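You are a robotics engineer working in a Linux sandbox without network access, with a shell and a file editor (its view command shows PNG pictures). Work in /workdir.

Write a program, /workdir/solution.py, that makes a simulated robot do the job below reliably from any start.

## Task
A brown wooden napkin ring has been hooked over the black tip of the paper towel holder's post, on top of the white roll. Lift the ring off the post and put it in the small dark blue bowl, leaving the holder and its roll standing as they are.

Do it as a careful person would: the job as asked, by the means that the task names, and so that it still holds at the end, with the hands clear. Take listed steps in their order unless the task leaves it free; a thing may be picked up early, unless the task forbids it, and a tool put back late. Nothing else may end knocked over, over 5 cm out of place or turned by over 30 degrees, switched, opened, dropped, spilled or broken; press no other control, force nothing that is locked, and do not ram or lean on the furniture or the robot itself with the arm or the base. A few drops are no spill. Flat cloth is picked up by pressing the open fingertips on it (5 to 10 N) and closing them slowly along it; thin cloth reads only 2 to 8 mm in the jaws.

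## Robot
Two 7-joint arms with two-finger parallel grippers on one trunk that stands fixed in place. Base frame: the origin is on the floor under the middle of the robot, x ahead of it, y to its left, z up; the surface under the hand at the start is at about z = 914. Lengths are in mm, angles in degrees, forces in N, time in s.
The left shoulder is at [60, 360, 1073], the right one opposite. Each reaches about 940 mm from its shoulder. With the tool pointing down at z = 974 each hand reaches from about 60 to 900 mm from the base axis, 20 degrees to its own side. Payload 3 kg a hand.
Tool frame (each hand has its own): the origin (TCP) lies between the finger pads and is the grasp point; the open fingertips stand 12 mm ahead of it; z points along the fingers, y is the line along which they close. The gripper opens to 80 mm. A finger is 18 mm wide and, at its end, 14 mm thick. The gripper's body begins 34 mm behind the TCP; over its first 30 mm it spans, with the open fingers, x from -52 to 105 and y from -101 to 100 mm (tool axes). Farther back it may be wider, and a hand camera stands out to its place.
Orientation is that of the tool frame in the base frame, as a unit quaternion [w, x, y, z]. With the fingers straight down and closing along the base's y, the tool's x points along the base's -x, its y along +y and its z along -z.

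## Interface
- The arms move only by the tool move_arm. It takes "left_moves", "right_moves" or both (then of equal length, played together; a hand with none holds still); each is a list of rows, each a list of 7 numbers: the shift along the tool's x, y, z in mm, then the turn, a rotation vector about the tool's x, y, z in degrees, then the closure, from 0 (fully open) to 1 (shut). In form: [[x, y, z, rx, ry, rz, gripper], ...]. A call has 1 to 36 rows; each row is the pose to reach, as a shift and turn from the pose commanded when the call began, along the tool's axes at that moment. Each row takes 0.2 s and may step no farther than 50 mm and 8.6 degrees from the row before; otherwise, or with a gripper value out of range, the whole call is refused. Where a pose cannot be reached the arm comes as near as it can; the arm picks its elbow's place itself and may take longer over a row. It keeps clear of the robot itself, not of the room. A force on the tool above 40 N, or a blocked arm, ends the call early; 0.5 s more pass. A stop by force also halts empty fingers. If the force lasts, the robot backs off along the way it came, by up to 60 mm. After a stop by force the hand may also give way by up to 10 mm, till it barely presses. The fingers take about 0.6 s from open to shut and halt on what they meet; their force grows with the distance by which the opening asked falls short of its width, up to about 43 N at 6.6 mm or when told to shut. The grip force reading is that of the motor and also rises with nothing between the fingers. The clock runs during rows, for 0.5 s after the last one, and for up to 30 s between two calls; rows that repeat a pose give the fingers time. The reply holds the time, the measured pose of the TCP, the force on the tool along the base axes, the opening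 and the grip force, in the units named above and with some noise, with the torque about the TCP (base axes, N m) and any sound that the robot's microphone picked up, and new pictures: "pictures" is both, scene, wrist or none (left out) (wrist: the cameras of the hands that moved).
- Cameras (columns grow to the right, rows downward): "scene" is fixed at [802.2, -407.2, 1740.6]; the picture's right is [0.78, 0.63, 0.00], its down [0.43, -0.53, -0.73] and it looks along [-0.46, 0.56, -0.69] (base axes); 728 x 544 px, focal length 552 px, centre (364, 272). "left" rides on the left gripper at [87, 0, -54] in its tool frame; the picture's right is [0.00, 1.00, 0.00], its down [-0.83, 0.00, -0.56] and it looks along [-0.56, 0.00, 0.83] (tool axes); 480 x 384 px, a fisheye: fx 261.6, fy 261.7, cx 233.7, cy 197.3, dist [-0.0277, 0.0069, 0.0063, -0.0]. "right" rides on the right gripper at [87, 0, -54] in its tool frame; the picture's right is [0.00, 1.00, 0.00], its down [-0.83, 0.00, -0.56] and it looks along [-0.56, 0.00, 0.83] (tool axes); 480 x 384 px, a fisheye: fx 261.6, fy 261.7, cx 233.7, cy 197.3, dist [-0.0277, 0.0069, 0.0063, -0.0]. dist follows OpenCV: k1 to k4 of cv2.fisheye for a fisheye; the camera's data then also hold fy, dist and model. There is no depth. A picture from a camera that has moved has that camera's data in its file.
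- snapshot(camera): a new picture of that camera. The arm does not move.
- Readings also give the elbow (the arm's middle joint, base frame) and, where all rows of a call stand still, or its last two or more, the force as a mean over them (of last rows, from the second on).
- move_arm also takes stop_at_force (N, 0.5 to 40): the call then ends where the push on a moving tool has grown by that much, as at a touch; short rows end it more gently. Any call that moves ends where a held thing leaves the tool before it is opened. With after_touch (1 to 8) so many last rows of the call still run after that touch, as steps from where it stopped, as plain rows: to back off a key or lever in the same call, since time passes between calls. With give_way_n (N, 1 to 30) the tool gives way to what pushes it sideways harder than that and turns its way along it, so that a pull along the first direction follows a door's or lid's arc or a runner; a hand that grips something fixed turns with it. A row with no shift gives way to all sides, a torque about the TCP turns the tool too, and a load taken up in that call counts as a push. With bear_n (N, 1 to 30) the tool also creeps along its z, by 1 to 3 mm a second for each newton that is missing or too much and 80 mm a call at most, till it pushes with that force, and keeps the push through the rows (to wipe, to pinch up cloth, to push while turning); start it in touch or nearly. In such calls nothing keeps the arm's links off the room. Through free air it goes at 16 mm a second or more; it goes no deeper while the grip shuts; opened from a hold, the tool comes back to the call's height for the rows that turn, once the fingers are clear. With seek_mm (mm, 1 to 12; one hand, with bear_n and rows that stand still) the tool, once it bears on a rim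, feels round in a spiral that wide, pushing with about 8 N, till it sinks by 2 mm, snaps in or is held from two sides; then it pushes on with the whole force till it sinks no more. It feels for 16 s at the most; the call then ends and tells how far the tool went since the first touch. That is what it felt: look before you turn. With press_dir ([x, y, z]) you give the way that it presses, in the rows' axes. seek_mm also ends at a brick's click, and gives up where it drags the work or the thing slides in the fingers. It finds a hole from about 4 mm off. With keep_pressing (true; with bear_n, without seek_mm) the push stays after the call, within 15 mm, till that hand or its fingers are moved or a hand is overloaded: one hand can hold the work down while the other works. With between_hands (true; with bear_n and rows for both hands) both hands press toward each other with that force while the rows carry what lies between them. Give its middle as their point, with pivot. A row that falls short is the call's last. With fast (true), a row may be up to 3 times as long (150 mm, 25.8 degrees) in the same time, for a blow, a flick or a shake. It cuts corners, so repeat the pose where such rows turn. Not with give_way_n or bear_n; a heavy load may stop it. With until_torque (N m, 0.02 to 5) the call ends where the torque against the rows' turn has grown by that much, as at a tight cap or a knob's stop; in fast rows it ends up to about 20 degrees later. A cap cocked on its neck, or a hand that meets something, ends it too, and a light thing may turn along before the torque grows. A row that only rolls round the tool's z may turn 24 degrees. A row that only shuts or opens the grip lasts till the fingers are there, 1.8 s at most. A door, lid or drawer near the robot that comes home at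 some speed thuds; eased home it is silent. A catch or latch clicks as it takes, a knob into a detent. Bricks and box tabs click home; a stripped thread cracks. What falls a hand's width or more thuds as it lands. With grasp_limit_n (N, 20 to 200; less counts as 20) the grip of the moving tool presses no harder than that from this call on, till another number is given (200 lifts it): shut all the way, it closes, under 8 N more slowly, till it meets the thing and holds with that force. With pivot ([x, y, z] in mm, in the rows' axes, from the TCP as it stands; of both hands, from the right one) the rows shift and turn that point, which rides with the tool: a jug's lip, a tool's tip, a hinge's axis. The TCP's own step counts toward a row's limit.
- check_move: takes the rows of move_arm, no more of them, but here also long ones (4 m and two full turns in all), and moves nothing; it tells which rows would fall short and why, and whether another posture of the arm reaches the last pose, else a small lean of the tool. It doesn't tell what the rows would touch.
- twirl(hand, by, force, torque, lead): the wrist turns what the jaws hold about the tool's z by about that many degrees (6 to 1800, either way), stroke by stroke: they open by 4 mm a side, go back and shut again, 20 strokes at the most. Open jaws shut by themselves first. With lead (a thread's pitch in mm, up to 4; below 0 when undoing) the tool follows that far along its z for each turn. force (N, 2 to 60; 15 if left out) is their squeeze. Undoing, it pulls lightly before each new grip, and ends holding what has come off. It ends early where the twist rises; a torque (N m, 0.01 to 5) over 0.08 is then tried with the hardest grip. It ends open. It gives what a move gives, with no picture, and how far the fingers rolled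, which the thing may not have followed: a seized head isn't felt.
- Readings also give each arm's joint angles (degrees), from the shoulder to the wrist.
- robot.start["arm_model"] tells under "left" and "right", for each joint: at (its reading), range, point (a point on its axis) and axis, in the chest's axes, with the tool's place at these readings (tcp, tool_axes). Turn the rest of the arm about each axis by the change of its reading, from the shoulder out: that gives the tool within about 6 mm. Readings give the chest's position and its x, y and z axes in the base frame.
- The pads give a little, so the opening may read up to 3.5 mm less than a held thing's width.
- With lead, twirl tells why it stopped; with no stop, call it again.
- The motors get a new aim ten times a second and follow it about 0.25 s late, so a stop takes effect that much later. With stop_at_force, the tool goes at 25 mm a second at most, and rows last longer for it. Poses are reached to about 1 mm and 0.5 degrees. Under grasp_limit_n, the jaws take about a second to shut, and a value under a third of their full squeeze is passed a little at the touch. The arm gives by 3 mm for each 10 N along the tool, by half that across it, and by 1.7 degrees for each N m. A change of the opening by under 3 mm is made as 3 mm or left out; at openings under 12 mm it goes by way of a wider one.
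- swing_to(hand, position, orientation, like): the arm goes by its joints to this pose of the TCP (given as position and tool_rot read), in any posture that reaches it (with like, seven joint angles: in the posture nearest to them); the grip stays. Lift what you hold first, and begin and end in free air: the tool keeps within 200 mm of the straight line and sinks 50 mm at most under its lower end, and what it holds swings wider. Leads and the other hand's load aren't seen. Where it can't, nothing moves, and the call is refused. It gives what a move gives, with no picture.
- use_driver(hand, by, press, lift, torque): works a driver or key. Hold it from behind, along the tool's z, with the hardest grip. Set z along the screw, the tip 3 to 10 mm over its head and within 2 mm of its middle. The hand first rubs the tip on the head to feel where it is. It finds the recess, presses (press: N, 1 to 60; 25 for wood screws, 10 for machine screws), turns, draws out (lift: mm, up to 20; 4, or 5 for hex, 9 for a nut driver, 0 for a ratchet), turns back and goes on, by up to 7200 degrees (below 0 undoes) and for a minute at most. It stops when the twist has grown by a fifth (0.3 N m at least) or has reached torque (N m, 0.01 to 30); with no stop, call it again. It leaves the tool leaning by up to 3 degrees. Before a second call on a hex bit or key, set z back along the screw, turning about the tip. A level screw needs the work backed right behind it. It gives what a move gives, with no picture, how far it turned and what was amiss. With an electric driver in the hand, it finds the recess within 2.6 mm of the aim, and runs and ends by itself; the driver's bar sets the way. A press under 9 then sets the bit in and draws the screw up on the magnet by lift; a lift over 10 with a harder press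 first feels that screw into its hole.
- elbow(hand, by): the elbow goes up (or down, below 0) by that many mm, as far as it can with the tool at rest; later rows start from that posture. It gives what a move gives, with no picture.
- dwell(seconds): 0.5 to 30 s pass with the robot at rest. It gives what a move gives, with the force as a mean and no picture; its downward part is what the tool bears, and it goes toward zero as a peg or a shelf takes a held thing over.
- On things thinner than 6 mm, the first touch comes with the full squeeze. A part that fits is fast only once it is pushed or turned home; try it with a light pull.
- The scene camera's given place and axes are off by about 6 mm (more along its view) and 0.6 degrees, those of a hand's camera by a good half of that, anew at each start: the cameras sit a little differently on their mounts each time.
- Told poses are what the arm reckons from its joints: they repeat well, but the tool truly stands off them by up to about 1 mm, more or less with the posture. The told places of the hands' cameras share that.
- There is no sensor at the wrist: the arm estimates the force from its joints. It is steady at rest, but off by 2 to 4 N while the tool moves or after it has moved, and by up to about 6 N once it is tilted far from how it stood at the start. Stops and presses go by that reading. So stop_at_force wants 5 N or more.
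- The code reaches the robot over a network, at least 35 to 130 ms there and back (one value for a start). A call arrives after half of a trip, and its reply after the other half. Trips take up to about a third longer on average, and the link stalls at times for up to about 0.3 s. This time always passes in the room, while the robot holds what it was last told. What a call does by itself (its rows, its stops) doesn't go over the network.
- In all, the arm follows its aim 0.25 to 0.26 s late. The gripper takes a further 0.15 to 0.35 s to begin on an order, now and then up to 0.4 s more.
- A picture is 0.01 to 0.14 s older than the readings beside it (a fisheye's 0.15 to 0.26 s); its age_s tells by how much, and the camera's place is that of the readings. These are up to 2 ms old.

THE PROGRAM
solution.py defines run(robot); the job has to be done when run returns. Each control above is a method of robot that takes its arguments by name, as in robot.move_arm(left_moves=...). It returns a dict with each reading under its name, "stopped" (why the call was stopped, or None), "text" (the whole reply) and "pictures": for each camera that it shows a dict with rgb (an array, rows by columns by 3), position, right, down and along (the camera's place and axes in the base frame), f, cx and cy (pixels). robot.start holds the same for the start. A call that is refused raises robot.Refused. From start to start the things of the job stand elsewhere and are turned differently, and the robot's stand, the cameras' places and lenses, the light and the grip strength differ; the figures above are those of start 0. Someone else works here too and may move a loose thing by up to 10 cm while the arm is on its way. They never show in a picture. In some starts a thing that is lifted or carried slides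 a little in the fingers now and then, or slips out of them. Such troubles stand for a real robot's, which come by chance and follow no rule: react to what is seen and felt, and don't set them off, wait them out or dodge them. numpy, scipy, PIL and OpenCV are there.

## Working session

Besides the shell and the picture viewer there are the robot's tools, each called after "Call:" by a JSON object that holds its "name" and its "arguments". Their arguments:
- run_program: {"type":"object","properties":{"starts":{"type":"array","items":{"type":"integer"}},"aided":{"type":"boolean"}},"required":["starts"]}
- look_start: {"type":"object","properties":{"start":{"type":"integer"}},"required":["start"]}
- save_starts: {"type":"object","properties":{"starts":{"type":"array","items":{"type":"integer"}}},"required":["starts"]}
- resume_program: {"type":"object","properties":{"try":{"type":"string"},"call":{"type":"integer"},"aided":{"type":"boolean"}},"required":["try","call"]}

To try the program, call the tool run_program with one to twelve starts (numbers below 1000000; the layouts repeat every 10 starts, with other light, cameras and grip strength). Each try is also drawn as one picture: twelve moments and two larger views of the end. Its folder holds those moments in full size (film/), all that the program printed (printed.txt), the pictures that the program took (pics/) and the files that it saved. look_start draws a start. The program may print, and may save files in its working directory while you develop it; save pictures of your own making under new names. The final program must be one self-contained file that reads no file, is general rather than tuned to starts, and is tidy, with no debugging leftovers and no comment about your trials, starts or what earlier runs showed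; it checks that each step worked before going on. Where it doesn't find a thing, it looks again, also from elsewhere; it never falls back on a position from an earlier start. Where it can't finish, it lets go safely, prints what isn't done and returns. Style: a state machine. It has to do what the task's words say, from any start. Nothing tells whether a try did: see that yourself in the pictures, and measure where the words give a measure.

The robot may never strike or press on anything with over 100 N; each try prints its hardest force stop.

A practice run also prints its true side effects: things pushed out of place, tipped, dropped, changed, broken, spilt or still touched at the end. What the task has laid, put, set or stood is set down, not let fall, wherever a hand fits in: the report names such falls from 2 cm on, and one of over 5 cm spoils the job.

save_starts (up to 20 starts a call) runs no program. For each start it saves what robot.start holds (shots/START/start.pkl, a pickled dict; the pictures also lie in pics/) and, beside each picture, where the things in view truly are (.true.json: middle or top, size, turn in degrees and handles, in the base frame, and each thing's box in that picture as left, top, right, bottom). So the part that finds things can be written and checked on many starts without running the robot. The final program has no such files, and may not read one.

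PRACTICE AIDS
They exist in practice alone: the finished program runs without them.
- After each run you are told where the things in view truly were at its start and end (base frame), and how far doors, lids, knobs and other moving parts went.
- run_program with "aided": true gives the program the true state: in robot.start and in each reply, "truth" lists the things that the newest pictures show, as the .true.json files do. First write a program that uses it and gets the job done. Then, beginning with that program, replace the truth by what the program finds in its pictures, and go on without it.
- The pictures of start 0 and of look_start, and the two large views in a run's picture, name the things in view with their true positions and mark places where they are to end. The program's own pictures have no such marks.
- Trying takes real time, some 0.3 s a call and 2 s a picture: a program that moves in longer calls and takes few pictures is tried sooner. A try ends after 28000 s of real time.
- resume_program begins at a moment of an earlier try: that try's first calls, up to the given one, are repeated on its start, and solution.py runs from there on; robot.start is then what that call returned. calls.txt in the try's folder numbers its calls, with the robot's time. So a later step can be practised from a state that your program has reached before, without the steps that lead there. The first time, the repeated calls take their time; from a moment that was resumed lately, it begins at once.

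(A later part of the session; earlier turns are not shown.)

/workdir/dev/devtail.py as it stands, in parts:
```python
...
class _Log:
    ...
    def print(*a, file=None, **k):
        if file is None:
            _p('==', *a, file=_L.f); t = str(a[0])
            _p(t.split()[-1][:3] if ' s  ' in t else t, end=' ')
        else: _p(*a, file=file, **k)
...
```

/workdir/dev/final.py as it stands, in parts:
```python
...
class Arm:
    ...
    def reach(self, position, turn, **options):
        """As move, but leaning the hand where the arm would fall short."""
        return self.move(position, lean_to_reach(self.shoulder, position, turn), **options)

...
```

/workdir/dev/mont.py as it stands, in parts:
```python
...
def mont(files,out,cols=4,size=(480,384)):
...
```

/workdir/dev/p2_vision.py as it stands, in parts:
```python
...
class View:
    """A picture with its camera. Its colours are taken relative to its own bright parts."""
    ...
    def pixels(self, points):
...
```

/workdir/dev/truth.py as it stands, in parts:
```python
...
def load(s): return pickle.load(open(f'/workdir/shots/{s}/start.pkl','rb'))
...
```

```bash
cd /workdir; cat dev/p5_states.py; echo ------; cat dev/devtail.py; echo ------; cat dev/drop.py dev/modes.py; echo -----; cat dev/data.py dev/pics.py
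```

```text
    # States

    def survey(self):
        """Find the ring and the bowl."""
        earlier = []
        for views in self.look_around():
            ring = find_ring(views + earlier)
            if self.note_things(views) and ring is not None:
                self.note_ring(ring)
                return self.finish if self.was_set_down and self.in_bowl(ring) else self.choose
            earlier.append(views[0])
        return self.fail("the ring or the bowl was not found")

    def choose(self):
        """Choose the hand that best takes the ring and gets it to the bowl."""
        choices = []
        for arm in self.rig.arms.values():
            grasp = plan_grasp(self.worktop, arm.shoulder, self.ring, self.blocked)
            release = grasp and plan_release(
                self.worktop, arm.shoulder, self.ring.seen_from(grasp.position, grasp.turn))
            if release:
                # The nearer arm has more ways into a bowl that has been moved meanwhile.
                cost = grasp.cost + release.cost + 0.2 * apart(arm.shoulder, self.worktop.bowl)
                choices.append((cost, arm, grasp))
        if not choices:
            return self.fail("no hand can get at both the ring and the bowl")
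        _, self.arm, self.plan = min(choices, key=lambda choice: choice[0])
        self.park(self.other(self.arm))
        return self.approach

    def approach(self):
        """Come down toward the ring in stages, each time measuring it and planning anew."""
        arm, views = self.arm, []
        top = TRAVEL_Z - self.plan.position[2]
        for height in ([top] if top > 150.0 else []) + [100.0, 50.0]:
            # Low down there may be things that the plan knows nothing of.
            force = BUMP_FORCE if self.plan.position[2] + height < ROLL_TOP else None
            if not arm.come_over(self.plan, height, force=force):
                return self.avoid
            if views:
                views = [arm.look(), views[0]]
            else:
                views = self.look_all(arm)
                self.note_things(views)
            if not matching_blobs(views[:1], self.ring.centre):
                return self.withdraw
            blobs = matching_blobs(views, self.ring.centre)
            self.note_ring(fit_posed_ring(blobs, self.ring.centre)[0])
            self.plan = plan_grasp(self.worktop, arm.shoulder, self.ring, self.blocked)
            if self.plan is None:
                return self.withdraw
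        return self.enclose

    def enclose(self):
        """Lower the open fingers around the ring, and see that it lies between them."""
        arm, plan = self.arm, self.plan
        arm.grip(plan.opening)
        if not (arm.come_over(plan, 45.0) and arm.move(plan.position, plan.turn, 5.0, TOUCH_FORCE)):
            return self.avoid
        blobs = matching_blobs([arm.look()], self.ring.centre)
        if not blobs or apart(fit_ring(blobs, self.ring)[0].centre, self.ring.centre) > 6.0:
            return self.withdraw
        return self.close

    def close(self):
        """Shut the fingers; they must halt at the ring's width."""
        arm = self.arm
        arm.grip(0.0)
        held = self.ring.seen_from(arm.position, arm.turn)
        if not arm.holds or abs(arm.width - held.width) > 12.0:
            return self.avoid
        self.held, self.grasp, self.was_set_down = held, self.plan, False
        return self.lift

    def lift(self):
        """Draw the ring straight up, off the post. If it snags, it is lowered again."""
        arm, plan = self.arm, self.plan
        if arm.move(plan.position + LIFT * UP, plan.turn, 5.0, BUMP_FORCE):
            self.blocked = []
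            return self.carry
        if not arm.holds:
            return self.withdraw
        arm.move(plan.position, plan.turn, 2.0, TOUCH_FORCE)
        return self.avoid

    def carry(self):
        """Bring the ring over the bowl, and find the bowl again from there."""
        arm = self.arm
        self.plan = plan_release(self.worktop, arm.shoulder, self.held)
        if self.plan is None:
            return self.fail("the hand does not fit into the bowl where it stands")
        arm.fly(at_height(self.plan.position, TRAVEL_Z), self.plan.turn)
        self.look_all(arm)
        for views in self.look_around():
            if not arm.holds:
                return self.withdraw
            if self.note_things(views):
                self.note_hold(views[0])
                return self.lower
        return self.fail("the bowl was not found again")

    def lower(self):
        """Come down into the bowl in stages, each time checking the bowl's rim and the hold."""
        arm = self.arm
        for height in (160.0, 70.0, None):
            self.plan = plan_release(self.worktop, arm.shoulder, self.held)
            if self.plan is None:
                return self.carry
            if height is None:
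                return self.touch_down
            arrived = arm.come_over(self.plan, height)
            view = arm.look()
            if not arm.holds:
                return self.withdraw
            bowl = fit_rim(view, self.worktop.bowl)
            if not arrived or bowl is None:
                return self.carry
            self.worktop.bowl = bowl
            self.note_hold(view)

    def touch_down(self):
        """Feel for the bowl's floor, and check that it is the floor that the ring has come to."""
        arm, plan = self.arm, self.plan
        near = arm.come_over(plan, 18.0, step=12.0)
        if near:
            floor = at_height(plan.position, max(plan.position[2] - 6.0, plan.lowest_z))
            arm.move(floor, plan.turn, 1.5, TOUCH_FORCE)
        view = arm.look()
        if not arm.holds:
            self.was_set_down = near
            return self.withdraw
        self.note_hold(view)
        ring = self.held.carried(arm.position, arm.turn)
        there = fit_rim(view, self.worktop.bowl) is not None and self.in_bowl(ring)
        return self.release if there and ring.bottom < BOWL_FLOOR + 16.0 else self.carry

    def release(self):
        """Open just enough to let go without touching the bowl."""
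        self.arm.grip(max(self.plan.opening, self.arm.width + 9.0))
        self.was_set_down = True
        return self.withdraw

    def avoid(self):
        """This grasp did not work: the next one comes at the ring another way."""
        self.blocked.append(self.plan.heading)
        self.arm.grip(self.plan.opening)
        return self.withdraw

    def withdraw(self):
        """Take the empty hand up, clear of all things, and look at what there is now."""
        self.arm.rise()
        self.arm.grip(FULL_OPENING)
        self.look_all(self.arm)
        return self.survey

    def finish(self):
        """The ring is in the bowl and the hands are clear; see that the holder still stands."""
        for views in self.look_around():
            if find_holder(views, self.worktop.holder, self.worktop.bowl) is not None:
                return None
        return self.fail("the ring is in the bowl, but the holder was not seen standing")

    def give_up(self):
        """Put a ring that is still held back where it was taken, and take the hand away."""
        arm = self.arm
        if arm is not None:
            if arm.holds and self.grasp is not None:
                place = self.ring.centre - self.grasp.turn.apply(self.held.centre)
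                arm.come_over(replace(self.grasp, position=place), LIFT)
                arm.move(place, self.grasp.turn, 1.5, TOUCH_FORCE)
                arm.grip(self.grasp.opening)
            arm.rise()


def run(robot):
    Job(robot).run()
------


# ---- dev logging
import pickle as _pk
_run = run
class _Log:
    def __init__(s, robot):
        s._r = robot; s.start = robot.start; s.Refused = robot.Refused; s.log = [('start', {}, robot.start)]; s.n = 0
        s.f = open('trace.txt', 'w')
    def __getattr__(s, name):
        fn = getattr(s._r, name)
        def call(**kw):
            r = fn(**kw); s.log.append((name, kw, r)); s.n += 1
            side = 'left' if 'left_moves' in kw else 'right'
            rows = kw.get(side + '_moves')
            print(s.n, name, kw.get('camera') or (side, len(rows or ()), kw.get('stop_at_force')), r.get('time_s'), r.get(side + '_position'), r.get(side + '_force'), r.get(side + '_width'), r.get('stopped'), file=s.f)
            return r
        return call
def _traced(name):
    fn = globals()[name]
    def wrap(*a, **k):
        out = fn(*a, **k)
        o = out
        if isinstance(o, Plan): o = ('plan', o.position, (o.turn.as_euler('ZYX', degrees=True)), 'up', o.turn.apply(UP), round(o.opening), round(o.cost, 1), round(o.lowest_z))
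        if isinstance(o, Ring): o = (o.centre, round(o.tilt))
        print('     ', name, o, file=_L.f)
        return out
    globals()[name] = wrap
def run(robot):
    global _L
    np.set_printoptions(precision=1, suppress=True, linewidth=200)
    _L = _Log(robot)
    for n in ('plan_grasp', 'plan_release', 'find_ring', 'find_bowl', 'find_cup', 'find_holder', 'fit_rim', 'camera_error'): _traced(n)
    for n in ('note_ring', 'note_hold'):
        def mk(fn, n):
            def w(self, x):
                fn(self, x); r = self.ring if n == 'note_ring' else self.held
                print('     ', n, r.centre, r.axis * 100, file=_L.f)
            return w
        setattr(Job, n, mk(getattr(Job, n), n))
    global print
    _p = print
    def print(*a, file=None, **k):
        if file is None:
            _p('==', *a, file=_L.f); t = str(a[0])
            _p(t.split()[-1][:3] if ' s  ' in t else t, end=' ')
        else: _p(*a, file=file, **k)
    try:
        _hook(_L) if '_hook' in globals() else None
        _run(_L)
    finally:
        _L.f.close(); _pk.dump(_L.log, open('log.pkl', 'wb'))
------


def _hook(L):
    rng = np.random.default_rng(int(abs(np.sum(L.start['pictures']['scene']['position'])) * 1000))
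    mode = rng.choice(_MODES); share = rng.uniform(0.1, 0.9)
    print(f'[{mode} {share:.1f}]')
    real = L._r; state = {'done': False}
    class R:
        def __getattr__(s, n): return getattr(real, n)
        def move_arm(s, **kw):
            key = 'right_moves' if 'right_moves' in kw else 'left_moves'
            rows = np.array(kw[key]); far = np.linalg.norm(rows[-1, :3])
            kind = None
            if rows[-1, 6] == 1.0 and far > 40:
                kind = 'lift' if 'stop_at_force' in kw else 'down' if rows[-1, 2] > 0.9 * far else 'fly'
            if kind == mode and not state['done']:
                state['done'] = True
                k = max(0, int(share * len(rows)) - 1); rows[k:, 6] = 1 - 58 / 80
                real.move_arm(**{**kw, key: rows.tolist()})
                return real.move_arm(**{key: [[0, 0, 0, 0, 0, 0, 1.0]] * 2})
            return real.move_arm(**kw)
    L._r = R()
_MODES=['lift','fly','fly','down']
-----
import glob, pickle, re, numpy as np
RING={0:(560,140),1:(610,90),2:(610,140),3:(610,90),4:(560,140),5:(560,90),6:(610,40),7:(560,90),8:(610,40),9:(610,90)}
BOWL={0:(447,-58),1:(669,-105),2:(483,-58),3:(548,-107),4:(527,-37),5:(654,-94),6:(521,-122),7:(513,-84),8:(515,-118),9:(557,-109)}
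def runs(pats=('runs/004_*','runs/005_*')):
    for d in sorted(sum((glob.glob(p) for p in pats),[])):
        s=int(re.search(r'start(\d+)',d).group(1)); L=pickle.load(open(d+'/log.pkl','rb'))
        st=dict(L[0][2]); phase='post'; items=[]
        for name,kw,r in L:
            st={**st,**r}
            if name=='move_arm' and 'right_moves' in kw:
                if kw['right_moves'][-1][6]==1.0: phase='held'
                elif phase=='held': phase='bowl'
            for cam,pic in (r.get('pictures') or {}).items(): items.append((phase,cam,pic,st))
        yield d,s,items
import sys, pickle, cv2, numpy as np
sys.path.insert(0,'dev'); from mont import mont
ims=[]
for a in sys.argv[2:]:
    d,idx=a.split(':'); L=pickle.load(open(f'runs/{d}/log.pkl','rb'))
    for i in idx.split(','):
        for cam,p in L[int(i)][2]['pictures'].items():
            im=cv2.resize(np.ascontiguousarray(p['rgb'][...,::-1]),(480,384),interpolation=cv2.INTER_AREA); cv2.putText(im,f'{d[9:]}:{i} {cam}',(5,18),0,0.55,(0,255,0),2); ims.append(im)
mont(ims,'dev/a.png',int(sys.argv[1]))
```

View /workdir/start0/pics/000_scene.png

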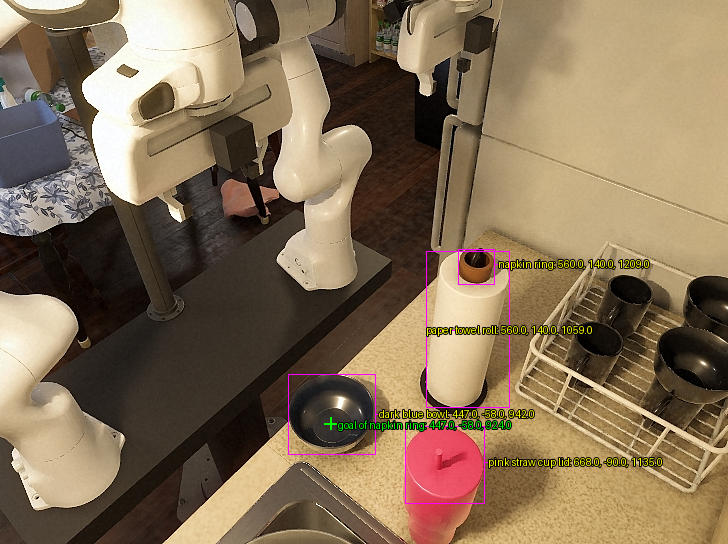

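```bash
cd /workdir; ls runs/006_start101; cat runs/006_start101/trace.txt | cut -c1-220
```

```text
calls.txt
film
film.png
log.pkl
pics
printed.txt
solution.py
trace.txt
== [fly 0.2]
      camera_error None
      camera_error [ 1.9 -2.6 -3.8]
==   0.0 s  survey
      find_ring (array([ 607.2,   87.1, 1210.4]), 0)
      fit_rim [ 663.4 -106.7]
      find_bowl [ 663.4 -106.7]
      find_cup [ 885.4 -140.2]
      note_ring [ 607.2   87.1 1210.4] [  0.   0. 100.]
==   0.0 s  choose
      plan_grasp ('plan', array([ 607.2,   87.1, 1213.9]), array([ 153.5,    0. , -180. ]), 'up', array([ 0., -0., -1.]), 80, np.float64(0.0), 1211)
      plan_release ('plan', array([ 663.2, -107.2,  944.5]), array([ 67.3, -10. , 180. ]), 'up', array([ 0.1,  0.2, -1. ]), 56, np.float64(16.0), 944)
      plan_grasp ('plan', array([ 607.2,   87.1, 1215.6]), array([-140.7,   12.5, -180. ]), 'up', array([ 0.2,  0.1, -1. ]), 80, np.float64(5.0), 1213)
      plan_release ('plan', array([ 664.5, -106.2,  943.5]), array([-157.2,    0. ,  180. ]), 'up', array([ 0.,  0., -1.]), 56, np.float64(1.0), 944)
1 move_arm ('left', 8, None) 3.3 [249.3, 227.4, 1470.0] [-3.3, -0.4, 0.9] 79.9 None
==   3.3 s  approach
2 move_arm ('right', 14, None) 6.7 [607.3, 86.7, 1316.1] [0.1, -0.8, 1.1] 79.9 None
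3 snapshot right None None None None None
      camera_error [ 2.2 -3.  -4.1]
4 snapshot left None None None None None
      camera_error [ 2.2  4.1 -5.6]
5 snapshot scene None None None None None
      fit_rim [ 684.9 -106.9]
      find_bowl [ 684.9 -106.9]
      find_cup [ 880.2 -143.1]
      note_ring [ 612.3   92.1 1208.7] [  0.   0. 100.]
      plan_grasp ('plan', array([ 612.3,   92.1, 1213.8]), array([-140.7,   12.5,  180. ]), 'up', array([ 0.2,  0.1, -1. ]), 80, np.float64(5.0), 1213)
6 move_arm ('right', 2, None) 8.6 [612.4, 92.0, 1263.3] [0.0, -0.4, 0.6] 79.9 None
7 snapshot right None None None None None
      camera_error [ 2.3 -3.  -3.8]
      note_ring [ 612.    91.1 1208.6] [  0.   0. 100.]
      plan_grasp ('plan', array([ 612. ,   91.1, 1213.8]), array([-140.7,   12.5, -180. ]), 'up', array([ 0.2,  0.1, -1. ]), 80, np.float64(5.0), 1213)
==   8.6 s  enclose
8 move_arm ('right', 1, None) 9.9 [611.4, 90.9, 1259.1] [-0.2, 0.4, 1.2] 79.9 None
9 move_arm ('right', 10, 6.0) 12.5 [612.8, 91.4, 1213.6] [-0.1, -1.0, 1.4] 79.9 None
10 snapshot right None None None None None
==  12.5 s  close
11 move_arm ('right', 2, None) 14.7 [612.8, 91.3, 1213.8] [-0.1, -1.0, 1.3] 47.5 None
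==  14.7 s  lift
12 move_arm ('right', 12, 10.0) 17.8 [612.3, 91.4, 1268.1] [0.7, -0.4, 0.7] 47.5 None
==  17.8 s  carry
      plan_release ('plan', array([ 686.7, -106.6,  944. ]), array([-158.,    0., -180.]), 'up', array([ 0.,  0., -1.]), 56, np.float64(2.0), 944)
13 move_arm ('right', 1, None) 18.6 [611.8, 91.4, 1282.4] [0.4, -0.4, 0.3] 47.5 None
14 move_arm ('right', 8, None) 22.4 [685.9, -107.2, 1284.7] [0.0, 0.4, 0.4] 0.0 None
15 snapshot right None None None None None
16 snapshot left None None None None None
      camera_error [ 2.2  4.1 -5.6]
17 snapshot scene None None None None None
==  22.4 s  withdraw
18 move_arm ('right', 2, None) 24.6 [686.0, -107.2, 1284.7] [0.1, 0.4, 0.4] 79.9 None
19 snapshot right None None None None None
20 snapshot left None None None None None
      camera_error [ 2.2  4.1 -5.6]
21 snapshot scene None None None None None
==  24.6 s  survey
      find_ring (array([ 617.2,   79.3, 1218.5]), 53)
      fit_rim [ 669.2 -104.2]
      find_bowl [ 669.2 -104.2]
      find_cup [ 882.6 -141.9]
      find_holder [613.   87.1]
      note_ring [ 617.2   79.3 1218.5] [-73.8  30.3  60.3]
==  24.6 s  choose
      plan_grasp ('plan', array([ 617.2,   79.3, 1219.5]), array([157.7,   0. , 180. ]), 'up', array([ 0., -0., -1.]), 80, np.float64(0.1), 1211)
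      plan_release ('plan', array([ 669.2, -104.3,  947.8]), array([157.7,   0. , 175. ]), 'up', array([ 0. ,  0.1, -1. ]), 56, np.float64(5.3), 946)
      plan_grasp ('plan', array([ 617.2,   79.3, 1219.5]), array([157.7,  12.5, 173. ]), 'up', array([ 0.2,  0. , -1. ]), 80, np.float64(12.4), 1217)
      plan_release ('plan', array([ 669.4, -104. ,  946.3]), array([-157.2,    0. , -180. ]), 'up', array([ 0.,  0., -1.]), 58, np.float64(0.0), 944)
==  24.6 s  approach
22 move_arm ('right', 9, None) 29.3 [617.4, 79.3, 1319.6] [0.6, -0.5, 0.8] 79.9 None
23 snapshot right None None None None None
24 snapshot left None None None None None
25 snapshot scene None None None None None
      fit_rim [ 685.  -106.9]
      find_bowl [ 685.  -106.9]
      find_cup [ 879.4 -144. ]
      find_holder [620.5  87.1]
      note_ring [ 611.2   84.1 1220.1] [ 15.8 -87.6  45.6]
      plan_grasp ('plan', array([ 611.2,   84.1, 1221.1]), array([ -79.7,   12.5, -173. ]), 'up', array([ 0.1,  0.2, -1. ]), 80, np.float64(12.4), 1218)
26 move_arm ('right', 24, None) 35.6 [611.4, 83.9, 1283.5] [0.4, 0.4, 1.5] 79.9 None
27 move_arm ('right', 1, None) 36.4 [611.3, 84.2, 1270.5] [0.5, -0.2, 2.0] 79.9 None
28 snapshot right None None None None None
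      note_ring [ 611.7   85.7 1221.3] [ 17.3 -86.4  47.3]
      plan_grasp ('plan', array([ 611.7,   85.7, 1222.3]), array([ -78.7,   12.5, -173. ]), 'up', array([ 0.1,  0.2, -1. ]), 80, np.float64(12.5), 1218)
==  36.4 s  enclose
29 move_arm ('right', 1, None) 37.6 [611.3, 86.2, 1267.5] [0.3, -0.9, 1.9] 79.9 None
30 move_arm ('right', 10, 6.0) 40.2 [611.4, 85.5, 1223.2] [0.3, -1.0, 2.2] 79.9 None
31 snapshot right None None None None None
==  40.2 s  close
32 move_arm ('right', 2, None) 42.5 [611.5, 85.8, 1222.9] [0.2, -0.5, 0.9] 47.9 None
==  42.5 s  lift
33 move_arm ('right', 11, 10.0) 45.4 [612.1, 85.1, 1277.0] [0.3, -0.3, -6.0] 47.7 None
==  45.4 s  carry
      plan_release ('plan', array([ 685.4, -106.7,  947.9]), array([-158.,    0., -180.]), 'up', array([ 0.,  0., -1.]), 58, np.float64(0.0), 944)
34 move_arm ('right', 1, None) 46.2 [612.2, 85.1, 1283.2] [-0.2, -0.1, -6.2] 46.3 None
35 move_arm ('right', 16, None) 50.0 [685.1, -106.3, 1281.7] [0.6, 0.7, 0.7] 46.3 None
36 snapshot right None None None None None
37 snapshot left None None None None None
38 snapshot scene None None None None None
      fit_rim [ 668.1 -104.9]
      find_bowl [ 668.1 -104.9]
      find_cup [ 883.9 -141.6]
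      find_holder [643.   12.1]
      note_hold [8.4 0.4 3.3] [ 75.6  -7.9 -65. ]
==  50.0 s  lower
      plan_release ('plan', array([667.5, -97.2, 951.8]), array([-82.2,  10. , 180. ]), 'up', array([-0. ,  0.2, -1. ]), 58, np.float64(22.0), 951)
39 move_arm ('right', 15, None) 54.8 [667.4, -97.6, 1283.0] [0.0, 0.1, 0.5] 46.3 None
40 move_arm ('right', 7, None) 56.9 [668.4, -97.0, 1112.2] [-1.1, -0.8, 1.8] 46.3 None
41 snapshot right None None None None None
      fit_rim [ 670.  -105.9]
      note_hold [ 4.6 -0.7  5.4] [ 75.6  -7.9 -65. ]
      plan_release ('plan', array([ 668.3, -102.6,  953.2]), array([ -74.9,   10. , -180. ]), 'up', array([-0. ,  0.2, -1. ]), 58, np.float64(15.0), 951)
42 move_arm ('right', 4, None) 58.9 [668.1, -102.0, 1023.4] [0.0, -0.4, 1.2] 46.3 None
43 snapshot right None None None None None
      fit_rim [ 670.  -104.9]
      note_hold [ 5.7 -0.6  4.7] [ 75.6  -7.9 -65. ]
      plan_release ('plan', array([ 668.1, -100.4,  952.6]), array([ -74.8,   10. , -180. ]), 'up', array([-0. ,  0.2, -1. ]), 58, np.float64(17.5), 951)
==  58.9 s  touch_down
44 move_arm ('right', 5, None) 61.3 [667.9, -100.7, 970.8] [0.3, -1.4, 1.4] 46.3 None
45 move_arm ('right', 14, 6.0) 64.8 [668.7, -100.3, 953.2] [-0.5, -0.4, 5.7] 46.3 None
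46 snapshot right None None None None None
      note_hold [ 5.  -1.1  5.8] [ 75.6  -7.9 -65. ]
      fit_rim [ 669.3 -103.4]
==  64.8 s  release
47 move_arm ('right', 2, None) 66.3 [668.4, -100.1, 950.6] [0.0, 0.4, 1.7] 58.1 None
==  66.3 s  withdraw
48 move_arm ('right', 2, None) 67.3 [668.3, -100.6, 1005.8] [0.5, -0.1, 0.2] 58.1 None
49 move_arm ('right', 10, None) 69.9 [667.6, -101.2, 1283.0] [-0.4, 0.3, -0.5] 58.1 None
50 move_arm ('right', 2, None) 71.3 [667.5, -101.2, 1283.0] [-0.4, 0.3, -0.4] 79.9 None
51 snapshot right None None None None None
52 snapshot left None None None None None
53 snapshot scene None None None None None
==  71.3 s  survey
      find_ring (array([668.4, -98.2, 940. ]), 0)
      fit_rim [ 670.  -104.4]
      find_bowl [ 670.  -104.4]
      find_cup [ 876.2 -141. ]
      find_holder [641.5  10.6]
      note_ring [668.4 -98.2 940. ] [  0.   0. 100.]
==  71.3 s  finish
      find_holder [641.5  10.6]
== Done: the ring lies in the bowl.
```

```bash
cd /workdir; python3 - <<'E'
import sys, pickle, cv2, numpy as np
sys.path.insert(0,'dev'); from mont import mont
ims=[]
for d,idx in (('006_start101',(7,10,23,24,25,28,31)),):
    L=pickle.load(open(f'runs/{d}/log.pkl','rb'))
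    for i in idx:
        for cam,p in L[i][2]['pictures'].items():
            import importlib.util
            im=np.ascontiguousarray(p['rgb'][...,::-1])
            sys.path.insert(0,'dev'); import final as F
            v=F.View(p); c=v.pixels(np.array([[611,87,1220.]]))[0]
            r=int(np.clip(60*v.focal[0]/np.linalg.norm(v.origin-[611,87,1220]),30,190))
            crop=cv2.getRectSubPix(im,(2*r,2*r),tuple(map(float,c)))
            crop=cv2.resize(crop,(384,384),interpolation=cv2.INTER_CUBIC)
            crop=(255*(crop/255.)**0.7).astype(np.uint8)
            cv2.putText(crop,f'{d[9:]}:{i} {cam}',(5,18),0,0.55,(0,255,0),2); ims.append(crop)
mont(ims,'dev/a.png',4)
E
grep -n "find_ring\|note_ring\|==" runs/006_start102/trace.txt | cut -c1-160 | head -70
```

```text
1:== [fly 0.2]
4:==   0.0 s  survey
5:      find_ring (array([ 610.1,  139.9, 1209.3]), 0)
9:      note_ring [ 610.1  139.9 1209.3] [  0.   0. 100.]
10:==   0.0 s  choose
16:==   3.1 s  approach
26:      note_ring [ 610.4  141.6 1209.5] [  0.   0. 100.]
31:      note_ring [ 608.7  139.6 1212.8] [  0.   0. 100.]
33:==   8.3 s  enclose
37:==  12.0 s  close
39:==  14.0 s  lift
41:==  16.7 s  carry
49:==  21.4 s  withdraw
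54:==  23.4 s  survey
55:      find_ring (array([ 608.8,  129.6, 1221.1]), 68)
60:      note_ring [ 608.8  129.6 1221.1] [ 37.1  84.7 -38.1]
61:==  23.4 s  choose
66:==  23.4 s  approach
75:      note_ring [ 608.8  132.1 1220.9] [-23.3 -93.6  26.3]
80:      note_ring [ 608.8  130.4 1223.7] [ 14.   92.8 -34.6]
82:==  29.0 s  enclose
86:==  32.6 s  close
88:==  34.8 s  lift
90:==  37.7 s  carry
101:==  40.3 s  lower
114:==  46.1 s  touch_down
120:==  51.7 s  release
122:==  53.5 s  withdraw
129:==  58.4 s  survey
130:      find_ring (array([481.6, -57.9, 932.4]), 0)
135:      note_ring [481.6 -57.9 932.4] [  0.   0. 100.]
136:==  58.4 s  finish
138:== Done: the ring lies in the bowl.
```

View /workdir/dev/a.png

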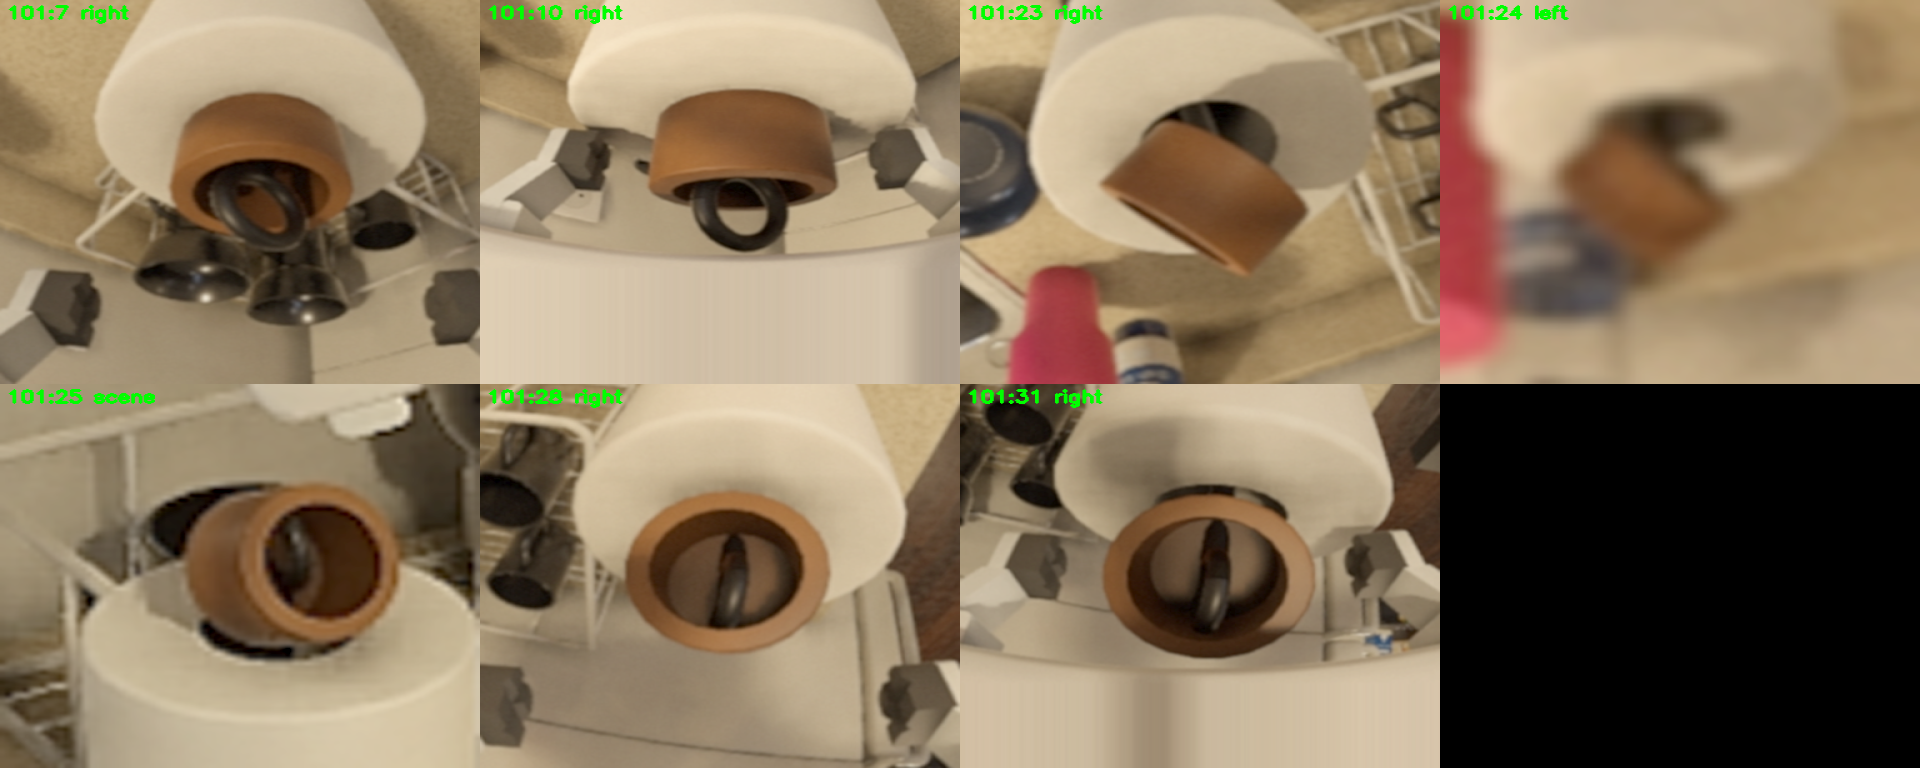

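```bash
cd /workdir; grep -n "snapshot right\|note_ring\|==\|plan_grasp\|move_arm" runs/006_start109/trace.txt | cut -c1-170 | sed -n 20,75p; echo; grep -n "snapshot right\|note_ring\|==\|plan_grasp\|move_arm" runs/006_start100/trace.txt | cut -c1-170 | sed -n 28,70p; cat runs/006_start100/printed.txt | tail -20;  cat runs/006_start109/printed.txt | tail
```

```text
36:10 snapshot right None None None None None
37:==  11.8 s  close
38:11 move_arm ('right', 2, None) 14.0 [609.2, 89.7, 1218.1] [1.0, 1.0, 0.6] 46.8 None
39:==  14.0 s  lift
40:12 move_arm ('right', 11, 10.0) 16.8 [608.4, 89.8, 1272.2] [1.7, 2.9, 0.2] 46.8 None
41:==  16.8 s  carry
43:13 move_arm ('right', 1, None) 17.6 [608.8, 89.6, 1282.9] [0.9, -1.1, -1.2] 46.8 None
44:14 move_arm ('right', 8, None) 19.9 [551.7, -110.4, 1282.5] [-0.3, -0.5, 0.0] 46.0 None
45:15 snapshot right None None None None None
54:==  19.9 s  lower
56:18 move_arm ('right', 7, None) 24.0 [556.5, -110.6, 1105.7] [1.2, 0.3, 1.0] 0.0 None
57:19 snapshot right None None None None None
58:==  24.0 s  withdraw
59:20 move_arm ('right', 2, None) 25.1 [556.7, -110.6, 1161.6] [0.6, 0.9, 0.7] 0.0 None
60:21 move_arm ('right', 5, None) 26.6 [557.1, -110.5, 1282.4] [2.2, -1.7, 0.9] 0.0 None
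61:22 move_arm ('right', 2, None) 28.2 [557.1, -110.4, 1282.4] [2.3, -1.8, 0.9] 80.0 None
62:23 snapshot right None None None None None
65:==  28.2 s  survey
71:      note_ring [ 541.9 -117.   942.8] [  0.   0. 100.]
72:==  28.2 s  choose
73:      plan_grasp ('plan', array([ 541.9, -117. ,  948.7]), array([-157.2,    0. , -180. ]), 'up', array([ 0.,  0., -1.]), 61, np.float64(7.6), 949)
75:      plan_grasp ('plan', array([ 541.9, -117. ,  949.3]), array([-153.2,    0. ,  180. ]), 'up', array([ 0.,  0., -1.]), 61, np.float64(6.4), 949)
77:==  28.2 s  approach
78:26 move_arm ('right', 1, None) 30.6 [541.3, -116.2, 1282.9] [1.3, -0.9, -0.1] 80.0 None
79:27 snapshot right None None None None None
86:      note_ring [ 545.2 -116.7  929.6] [  0.   0. 100.]
87:      plan_grasp None
88:==  30.6 s  withdraw
89:30 snapshot right None None None None None
92:==  30.6 s  survey
98:      note_ring [ 545.1 -116.7  929.6] [  0.   0. 100.]
99:==  30.6 s  choose
100:      plan_grasp None
101:      plan_grasp None
102:==  30.6 s  give_up
103:== Not done: no hand can get at both the ring and the bowl.

45:15 snapshot right None None None None None
54:==  19.3 s  lower
56:18 move_arm ('right', 7, None) 23.2 [444.8, -57.0, 1104.7] [-1.1, 0.1, -0.5] 0.0 None
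57:19 snapshot right None None None None None
58:==  23.2 s  withdraw
59:20 move_arm ('right', 2, None) 24.2 [444.6, -57.3, 1159.9] [-0.2, 1.6, -1.6] 0.0 None
60:21 move_arm ('right', 5, None) 25.8 [445.2, -57.3, 1282.8] [-0.4, -1.1, -0.7] 0.0 None
61:22 move_arm ('right', 2, None) 27.6 [445.0, -57.3, 1282.8] [-0.5, -1.3, -0.5] 79.6 None
62:23 snapshot right None None None None None
65:==  27.6 s  survey
71:      note_ring [429.8 -61.  937.5] [  0.   0. 100.]
72:==  27.6 s  choose
73:      plan_grasp ('plan', array([429.8, -61. , 949.4]), array([-168.7,   -2.5, -180. ]), 'up', array([-0., -0., -1.]), 61, np.float64(16.8), 949)
75:      plan_grasp ('plan', array([429.8, -61. , 949.6]), array([-171.,   -5.,  180.]), 'up', array([-0.1, -0. , -1. ]), 61, np.float64(16.6), 950)
77:==  27.6 s  approach
78:26 move_arm ('right', 6, None) 32.2 [429.6, -61.2, 1282.5] [-0.3, 1.4, -0.4] 79.6 None
79:27 snapshot right None None None None None
86:      note_ring [431.2 -60.9 939.4] [  0.   0. 100.]
87:      plan_grasp ('plan', array([431.2, -60.9, 949.2]), array([-163.6,    0. , -180. ]), 'up', array([ 0.,  0., -1.]), 61, np.float64(12.0), 949)
88:30 move_arm ('right', 2, None) 34.7 [430.8, -60.4, 1283.2] [0.3, 1.1, -1.4] 79.6 None
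89:31 move_arm ('right', 9, 10.0) 44.6 [432.0, -60.9, 1049.0] [-1.3, 0.2, -0.3] 79.6 None
90:32 snapshot right None None None None None
91:      note_ring [436.9 -61.4 933.7] [-36.8 -50.6  78. ]
92:      plan_grasp None
93:==  44.6 s  withdraw
94:33 move_arm ('right', 2, None) 46.0 [432.3, -60.9, 1105.0] [-0.6, 1.4, -0.7] 79.6 None
95:34 move_arm ('right', 7, None) 48.0 [431.7, -61.0, 1282.5] [-0.7, 0.6, -0.1] 79.6 None
96:35 snapshot right None None None None None
99:==  48.0 s  survey
105:      note_ring [429.9 -60.4 937.4] [  0.   0. 100.]
106:==  48.0 s  choose
107:      plan_grasp ('plan', array([429.9, -60.4, 949.1]), array([-168.7,   -2.5,  180. ]), 'up', array([-0., -0., -1.]), 61, np.float64(16.5), 949)
109:      plan_grasp ('plan', array([429.9, -60.4, 949.2]), array([-171.,   -5.,  180.]), 'up', array([-0.1, -0. , -1. ]), 61, np.float64(16.2), 949)
111:==  48.0 s  approach
112:38 move_arm ('right', 2, None) 51.7 [430.6, -60.2, 1282.7] [-1.4, 0.4, 0.2] 79.6 None
113:39 snapshot right None None None None None
120:      note_ring [430.3 -60.7 938.6] [  0.   0. 100.]
121:      plan_grasp ('plan', array([430.3, -60.7, 949.1]), array([-163.6,    0. , -180. ]), 'up', array([ 0.,  0., -1.]), 61, np.float64(13.2), 949)
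122:42 move_arm ('right', 2, None) 54.3 [430.1, -60.6, 1283.7] [0.2, -0.7, 0.8] 79.6 None
123:43 move_arm ('right', 9, 10.0) 64.2 [430.0, -60.9, 1048.9] [-1.5, 0.9, -0.2] 79.6 None
124:44 snapshot right None None None None None
125:      note_ring [436.2 -62.9 933.7] [  0.   0. 100.]
126:      plan_grasp ('plan', array([436.2, -62.9, 946.5]), array([-141.7,  -10. , -180. ]), 'up', array([-0.1, -0.1, -1. ]), 61, np.float64(17.9), 947)
[down 0.8] sur cho app enc clo lif car low wit sur cho app wit sur cho app enc wit sur cho app wit sur cho app wit sur cho app wit sur cho app wit sur cho app wit giv Not done: the step 'survey' kept failing. [down 0.5] sur cho app enc clo lif car low wit sur cho app wit sur cho giv Not done: no hand can get at both the ring and the bowl. 
```

```bash
cd /workdir; cat > dev/crops.py <<'E'
import sys, pickle, cv2, numpy as np
sys.path.insert(0,'dev'); from mont import mont
import final as F
def crops(items, size=60, gamma=0.55, cols=5, out='dev/a.png'):
    ims=[]
    for d,idx,pt in items:
        L=pickle.load(open(f'runs/{d}/log.pkl','rb'))
        for i in idx:
            for cam,p in L[i][2]['pictures'].items():
                im=np.ascontiguousarray(p['rgb'][...,::-1])
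                v=F.View(p); c=v.pixels(np.array([pt],float))[0]
                r=int(np.clip(size*v.focal[0]/np.linalg.norm(v.origin-pt),20,190))
                crop=cv2.getRectSubPix(im,(2*r,2*r),tuple(map(float,c)))
                crop=cv2.resize(crop,(320,320),interpolation=cv2.INTER_CUBIC)
                crop=(255*(crop/255.)**gamma).astype(np.uint8)
                for b in v.brown_blobs:
                    pts=b.sight+b.sides*b.reach[:,None]
                    q=(v.pixels(v.origin+pts*100)-c+r-0.0)*160/r
                    cv2.polylines(crop,[q.astype(np.int32)],True,(0,255,0),1)
                cv2.putText(crop,f'{d[9:]}:{i} {cam}',(5,18),0,0.55,(0,255,0),2); ims.append(crop)
    mont(ims,out,cols)
E
python3 - <<'E'
import sys; sys.path.insert(0,'dev')
from crops import *
L=pickle.load(open('runs/006_start100/log.pkl','rb'))
print([ (i,kw.get('camera')) for i,(n,kw,r) in enumerate(L) if n=='snapshot' and kw['camera']=='right'])
crops([('006_start100',(19,23,24,25,32,44,46,49),(436,-62,933)),('006_start109',(19,23),(545,-117,933))],size=50)
E
```

```text
[(3, 'right'), (7, 'right'), (10, 'right'), (15, 'right'), (19, 'right'), (23, 'right'), (27, 'right'), (32, 'right'), (35, 'right'), (39, 'right'), (44, 'right'), (49, 'right'), (56, 'right'), (60, 'right'), (64, 'right'), (69, 'right'), (72, 'right'), (76, 'right'), (80, 'right'), (83, 'right'), (87, 'right'), (91, 'right'), (94, 'right'), (98, 'right'), (102, 'right'), (105, 'right'), (109, 'right'), (113, 'right'), (116, 'right')]
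```

View /workdir/dev/a.png

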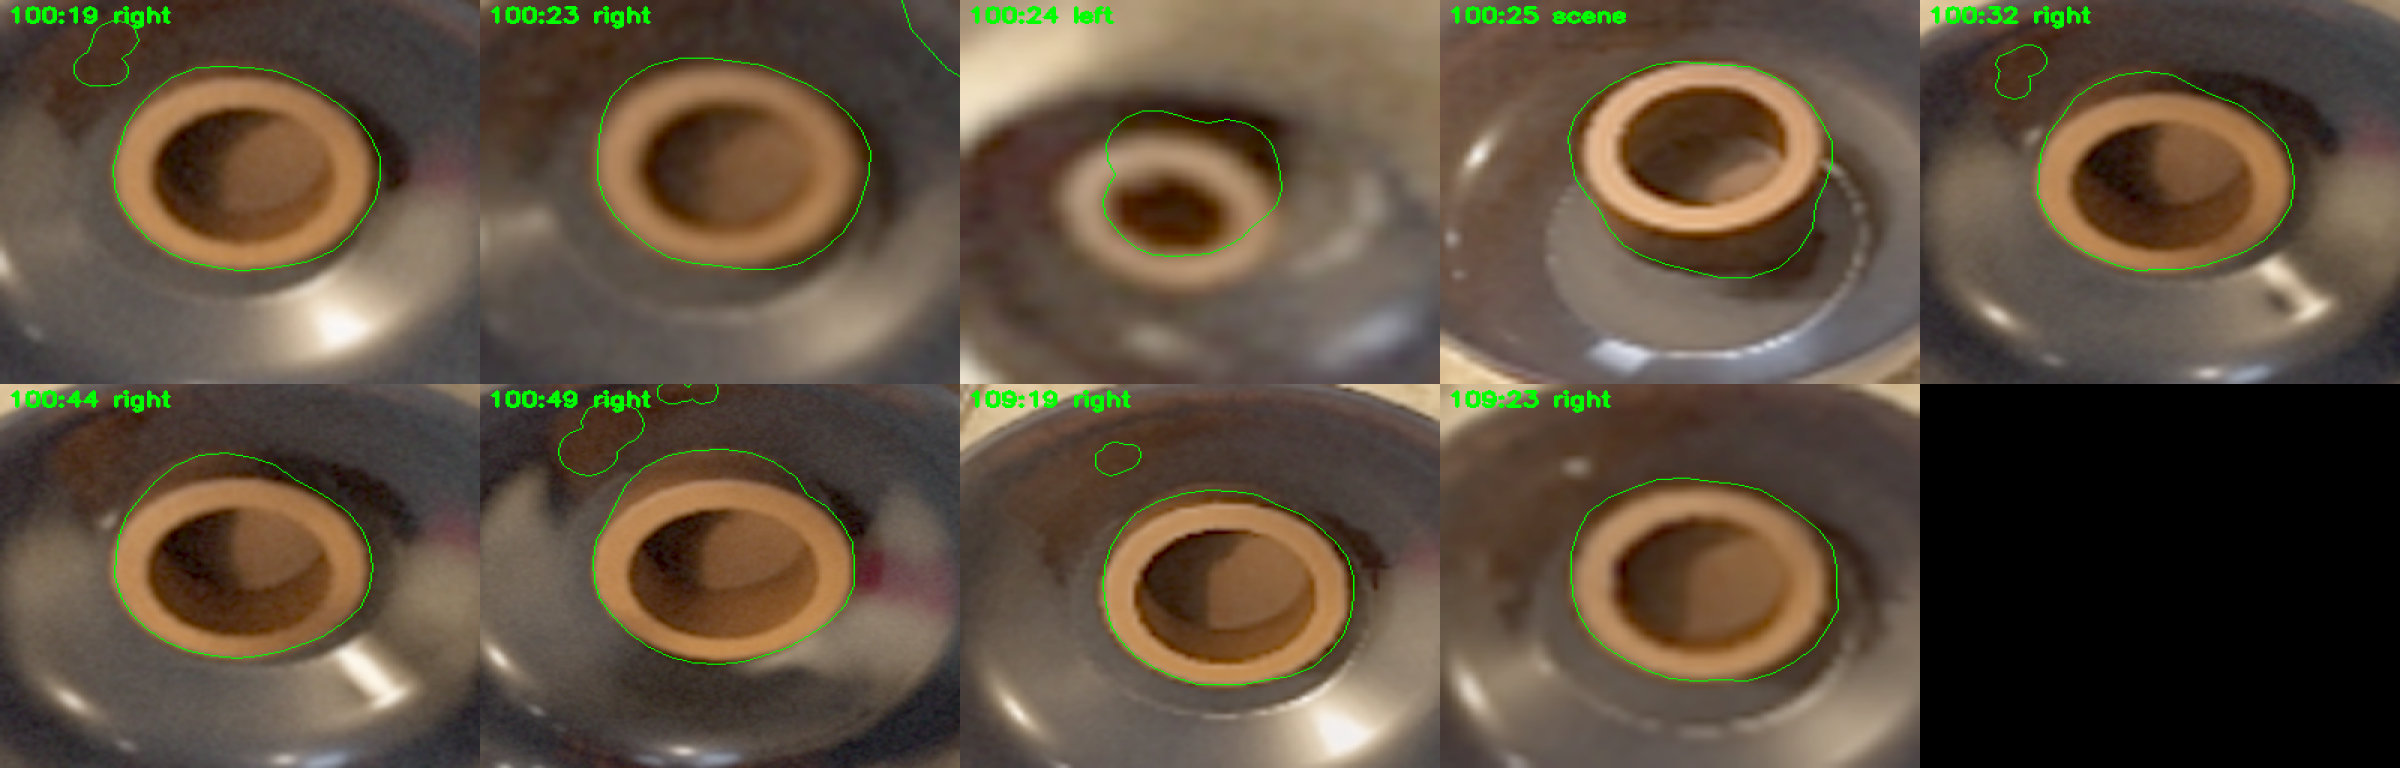

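```bash
cd /workdir; grep -n "move_arm\|==\|note_ring" runs/006_start108/trace.txt | cut -c1-200 | sed -n 1,60p; python3 - <<'E'
import pickle
L=pickle.load(open('runs/006_start108/log.pkl','rb'))
for i,(n,kw,r) in enumerate(L):
    if n=='move_arm' and r['stopped']: print(i, r['text'])
E
```

```text
1:== [fly 0.3]
4:==   0.0 s  survey
9:      note_ring [ 614.7   38.4 1204.4] [  0.   0. 100.]
10:==   0.0 s  choose
15:1 move_arm ('left', 9, None) 3.4 [250.2, 180.2, 1469.4] [0.5, 0.3, -1.1] 80.0 None
16:==   3.4 s  approach
17:2 move_arm ('right', 13, None) 6.7 [614.3, 38.5, 1311.5] [-1.3, -0.6, 1.3] 80.0 None
26:      note_ring [ 612.9   40.8 1207.6] [  0.   0. 100.]
28:6 move_arm ('right', 2, None) 8.4 [612.4, 40.4, 1263.3] [0.2, -1.3, 0.8] 80.0 None
31:      note_ring [ 610.7   40.2 1211.4] [  0.   0. 100.]
33:==   8.4 s  enclose
34:8 move_arm ('right', 1, None) 9.4 [610.9, 39.9, 1260.3] [-0.2, 0.3, 0.0] 80.0 None
35:9 move_arm ('right', 9, 6.0) 11.9 [611.2, 40.2, 1216.4] [-0.6, -0.9, -0.1] 80.0 None
37:==  11.9 s  close
38:11 move_arm ('right', 2, None) 13.9 [611.1, 40.4, 1215.9] [0.1, 0.3, 0.7] 48.4 None
39:==  13.9 s  lift
40:12 move_arm ('right', 12, 10.0) 16.9 [610.7, 40.2, 1270.2] [-1.2, -0.1, 0.0] 48.4 None
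41:==  16.9 s  carry
43:13 move_arm ('right', 1, None) 17.7 [610.8, 40.3, 1283.9] [-0.3, 0.4, -0.3] 48.4 None
44:14 move_arm ('right', 7, None) 21.3 [510.4, -119.2, 1283.4] [-0.4, 1.3, -0.1] 0.0 None
49:==  21.3 s  withdraw
50:18 move_arm ('right', 2, None) 23.3 [510.4, -119.2, 1283.4] [-0.5, 1.2, -0.1] 79.4 None
55:==  23.3 s  survey
61:      note_ring [ 599.5   20.1 1220.9] [65.3 75.5 -6.5]
62:==  23.3 s  choose
67:==  23.3 s  approach
68:22 move_arm ('right', 7, None) 26.2 [599.5, 20.7, 1320.9] [-1.1, 0.8, 0.2] 79.4 None
76:      note_ring [ 596.9   21.2 1218.8] [-64.1 -76.4   8. ]
78:26 move_arm ('right', 2, None) 28.0 [596.9, 21.2, 1270.0] [0.2, -0.4, -0.4] 79.4 None
80:      note_ring [ 595.9   21.1 1219.6] [-64.  -76.4   8. ]
82:==  28.0 s  enclose
83:28 move_arm ('right', 1, None) 29.3 [595.3, 20.6, 1265.0] [-0.7, -0.1, 0.5] 79.4 None
84:29 move_arm ('right', 9, 6.0) 31.7 [596.1, 21.9, 1221.6] [-0.3, 0.5, 1.0] 79.4 None
86:==  31.7 s  close
87:31 move_arm ('right', 2, None) 33.7 [596.1, 22.1, 1221.8] [-0.4, 0.5, 1.0] 47.1 None
88:==  33.7 s  lift
89:32 move_arm ('right', 11, 10.0) 36.2 [595.8, 20.8, 1268.4] [-0.3, 0.6, 0.1] 1.9 stopped in row 10 (right hand): the held thing left the tool; the commanded pose is now the measured one
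90:==  36.2 s  withdraw
91:33 move_arm ('right', 1, None) 37.1 [596.1, 20.6, 1282.9] [-0.8, 0.6, 0.8] 0.0 None
92:34 move_arm ('right', 2, None) 38.7 [596.0, 20.7, 1282.7] [-0.7, 0.6, 0.8] 80.0 None
96:==  38.7 s  survey
102:      note_ring [ 597.8   20.4 1219.5] [-65.3 -75.6   3.7]
103:==  38.7 s  choose
108:==  38.7 s  approach
109:38 move_arm ('right', 2, None) 40.5 [597.8, 20.9, 1320.7] [-0.1, 0.5, -0.5] 80.0 None
117:      note_ring [ 599.2   21.3 1219. ] [-65.9 -74.9   7.1]
119:42 move_arm ('right', 2, None) 42.3 [599.2, 20.8, 1269.6] [-0.8, -0.5, 0.7] 80.0 None
121:      note_ring [ 597.6   20.7 1220.6] [66.2 74.6 -7.1]
123:==  42.3 s  enclose
124:44 move_arm ('right', 1, None) 43.4 [597.6, 20.7, 1267.1] [0.3, -0.1, 0.8] 80.0 None
125:45 move_arm ('right', 10, 6.0) 46.0 [597.7, 21.4, 1221.8] [-0.1, -0.3, 0.8] 80.0 None
127:==  46.0 s  close
128:47 move_arm ('right', 2, None) 48.0 [597.4, 21.5, 1221.7] [-0.3, -0.4, 0.9] 46.8 None
129:==  48.0 s  lift
130:48 move_arm ('right', 11, 10.0) 50.8 [597.8, 20.3, 1276.1] [-0.6, 0.0, -0.1] 46.8 None
131:==  50.8 s  carry
133:49 move_arm ('right', 1, None) 51.6 [597.8, 20.1, 1283.1] [0.6, 0.9, 0.1] 46.8 None
134:50 move_arm ('right', 6, None) 53.4 [508.1, -119.8, 1282.8] [0.1, -0.7, -0.2] 46.8 None
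143:==  53.4 s  lower
145:54 move_arm ('right', 7, None) 55.9 [517.2, -117.8, 1108.5] [0.6, -0.1, 1.3] 46.8 None
32 time_s: 36.2
left_position: [249.8, 180.0, 1469.6]
left_tool_rot: [0.068, 0.216, 0.974, -0.013]
left_force: [0.3, -0.1, 0.1]
left_torque: [0.18, 0.19, -0.12]
left_width: 80.0
left_grasp_force: 0.0
left_joint angles: [27.7, -37.0, 7.4, 91.5, 3.5, 117.4, 10.8]
left_elbow: [-55.9, 408.8, 1375.0]
right_position: [595.8, 20.8, 1268.4]
right_tool_rot: [0.02, -0.425, 0.905, 0.009]
right_force: [-0.3, 0.6, 0.1]
right_torque: [-0.11, -0.02, 0.0]
right_width: 1.9
right_grasp_force: 0.0
right_joint angles: [21.5, 22.2, 19.8, 60.9, -6.9, 95.6, -11.4]
right_elbow: [228.1, -263.9, 1336.1]
right joints allow a turn about the tool's z of: [130.0, -200.0]
chest position: [-0.1, -0.1, 1072.8]
chest axes: [[1.0, 0.0, 0.0001], [0.0, 1.0, 0.0001], [-0.0001, -0.0001, 1.0]]
stopped in row 10 (right hand): the held thing left the tool; the commanded pose is now the measured one
59 time_s: 63.1
left_position: [249.9, 180.2, 1469.6]
left_tool_rot: [0.068, 0.216, 0.974, -0.013]
left_force: [0.1, 1.8, 1.3]
left_torque: [-0.06, 0.24, -0.07]
left_width: 80.0
left_grasp_force: 0.1
left_joint angles: [27.7, -37.0, 7.5, 91.5, 3.5, 117.4, 10.8]
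left_elbow: [-55.9, 408.8, 1375.0]
right_position: [516.5, -117.1, 946.0]
right_tool_rot: [0.001, -0.241, 0.97, 0.001]
right_force: [-1.5, 0.1, 1.6]
right_torque: [0.11, -0.12, -0.04]
right_width: 46.8
right_grasp_force: 28.8
right_joint angles: [13.3, 5.0, 14.7, 132.8, -1.8, 42.3, 1.4]
right_elbow: [160.0, -315.1, 1381.0]
right joints allow a turn about the tool's z of: [110.0, -210.0]
chest position: [-0.0, 0.0, 1072.8]
chest axes: [[1.0, 0.0, 0.0], [0.0, 1.0, 0.0], [0.0, 0.0, 1.0]]
stopped in row 16 (right hand): the force on the tool changed by as much as was asked; the commanded pose now lies on the row's line, as far along as the tool got
```

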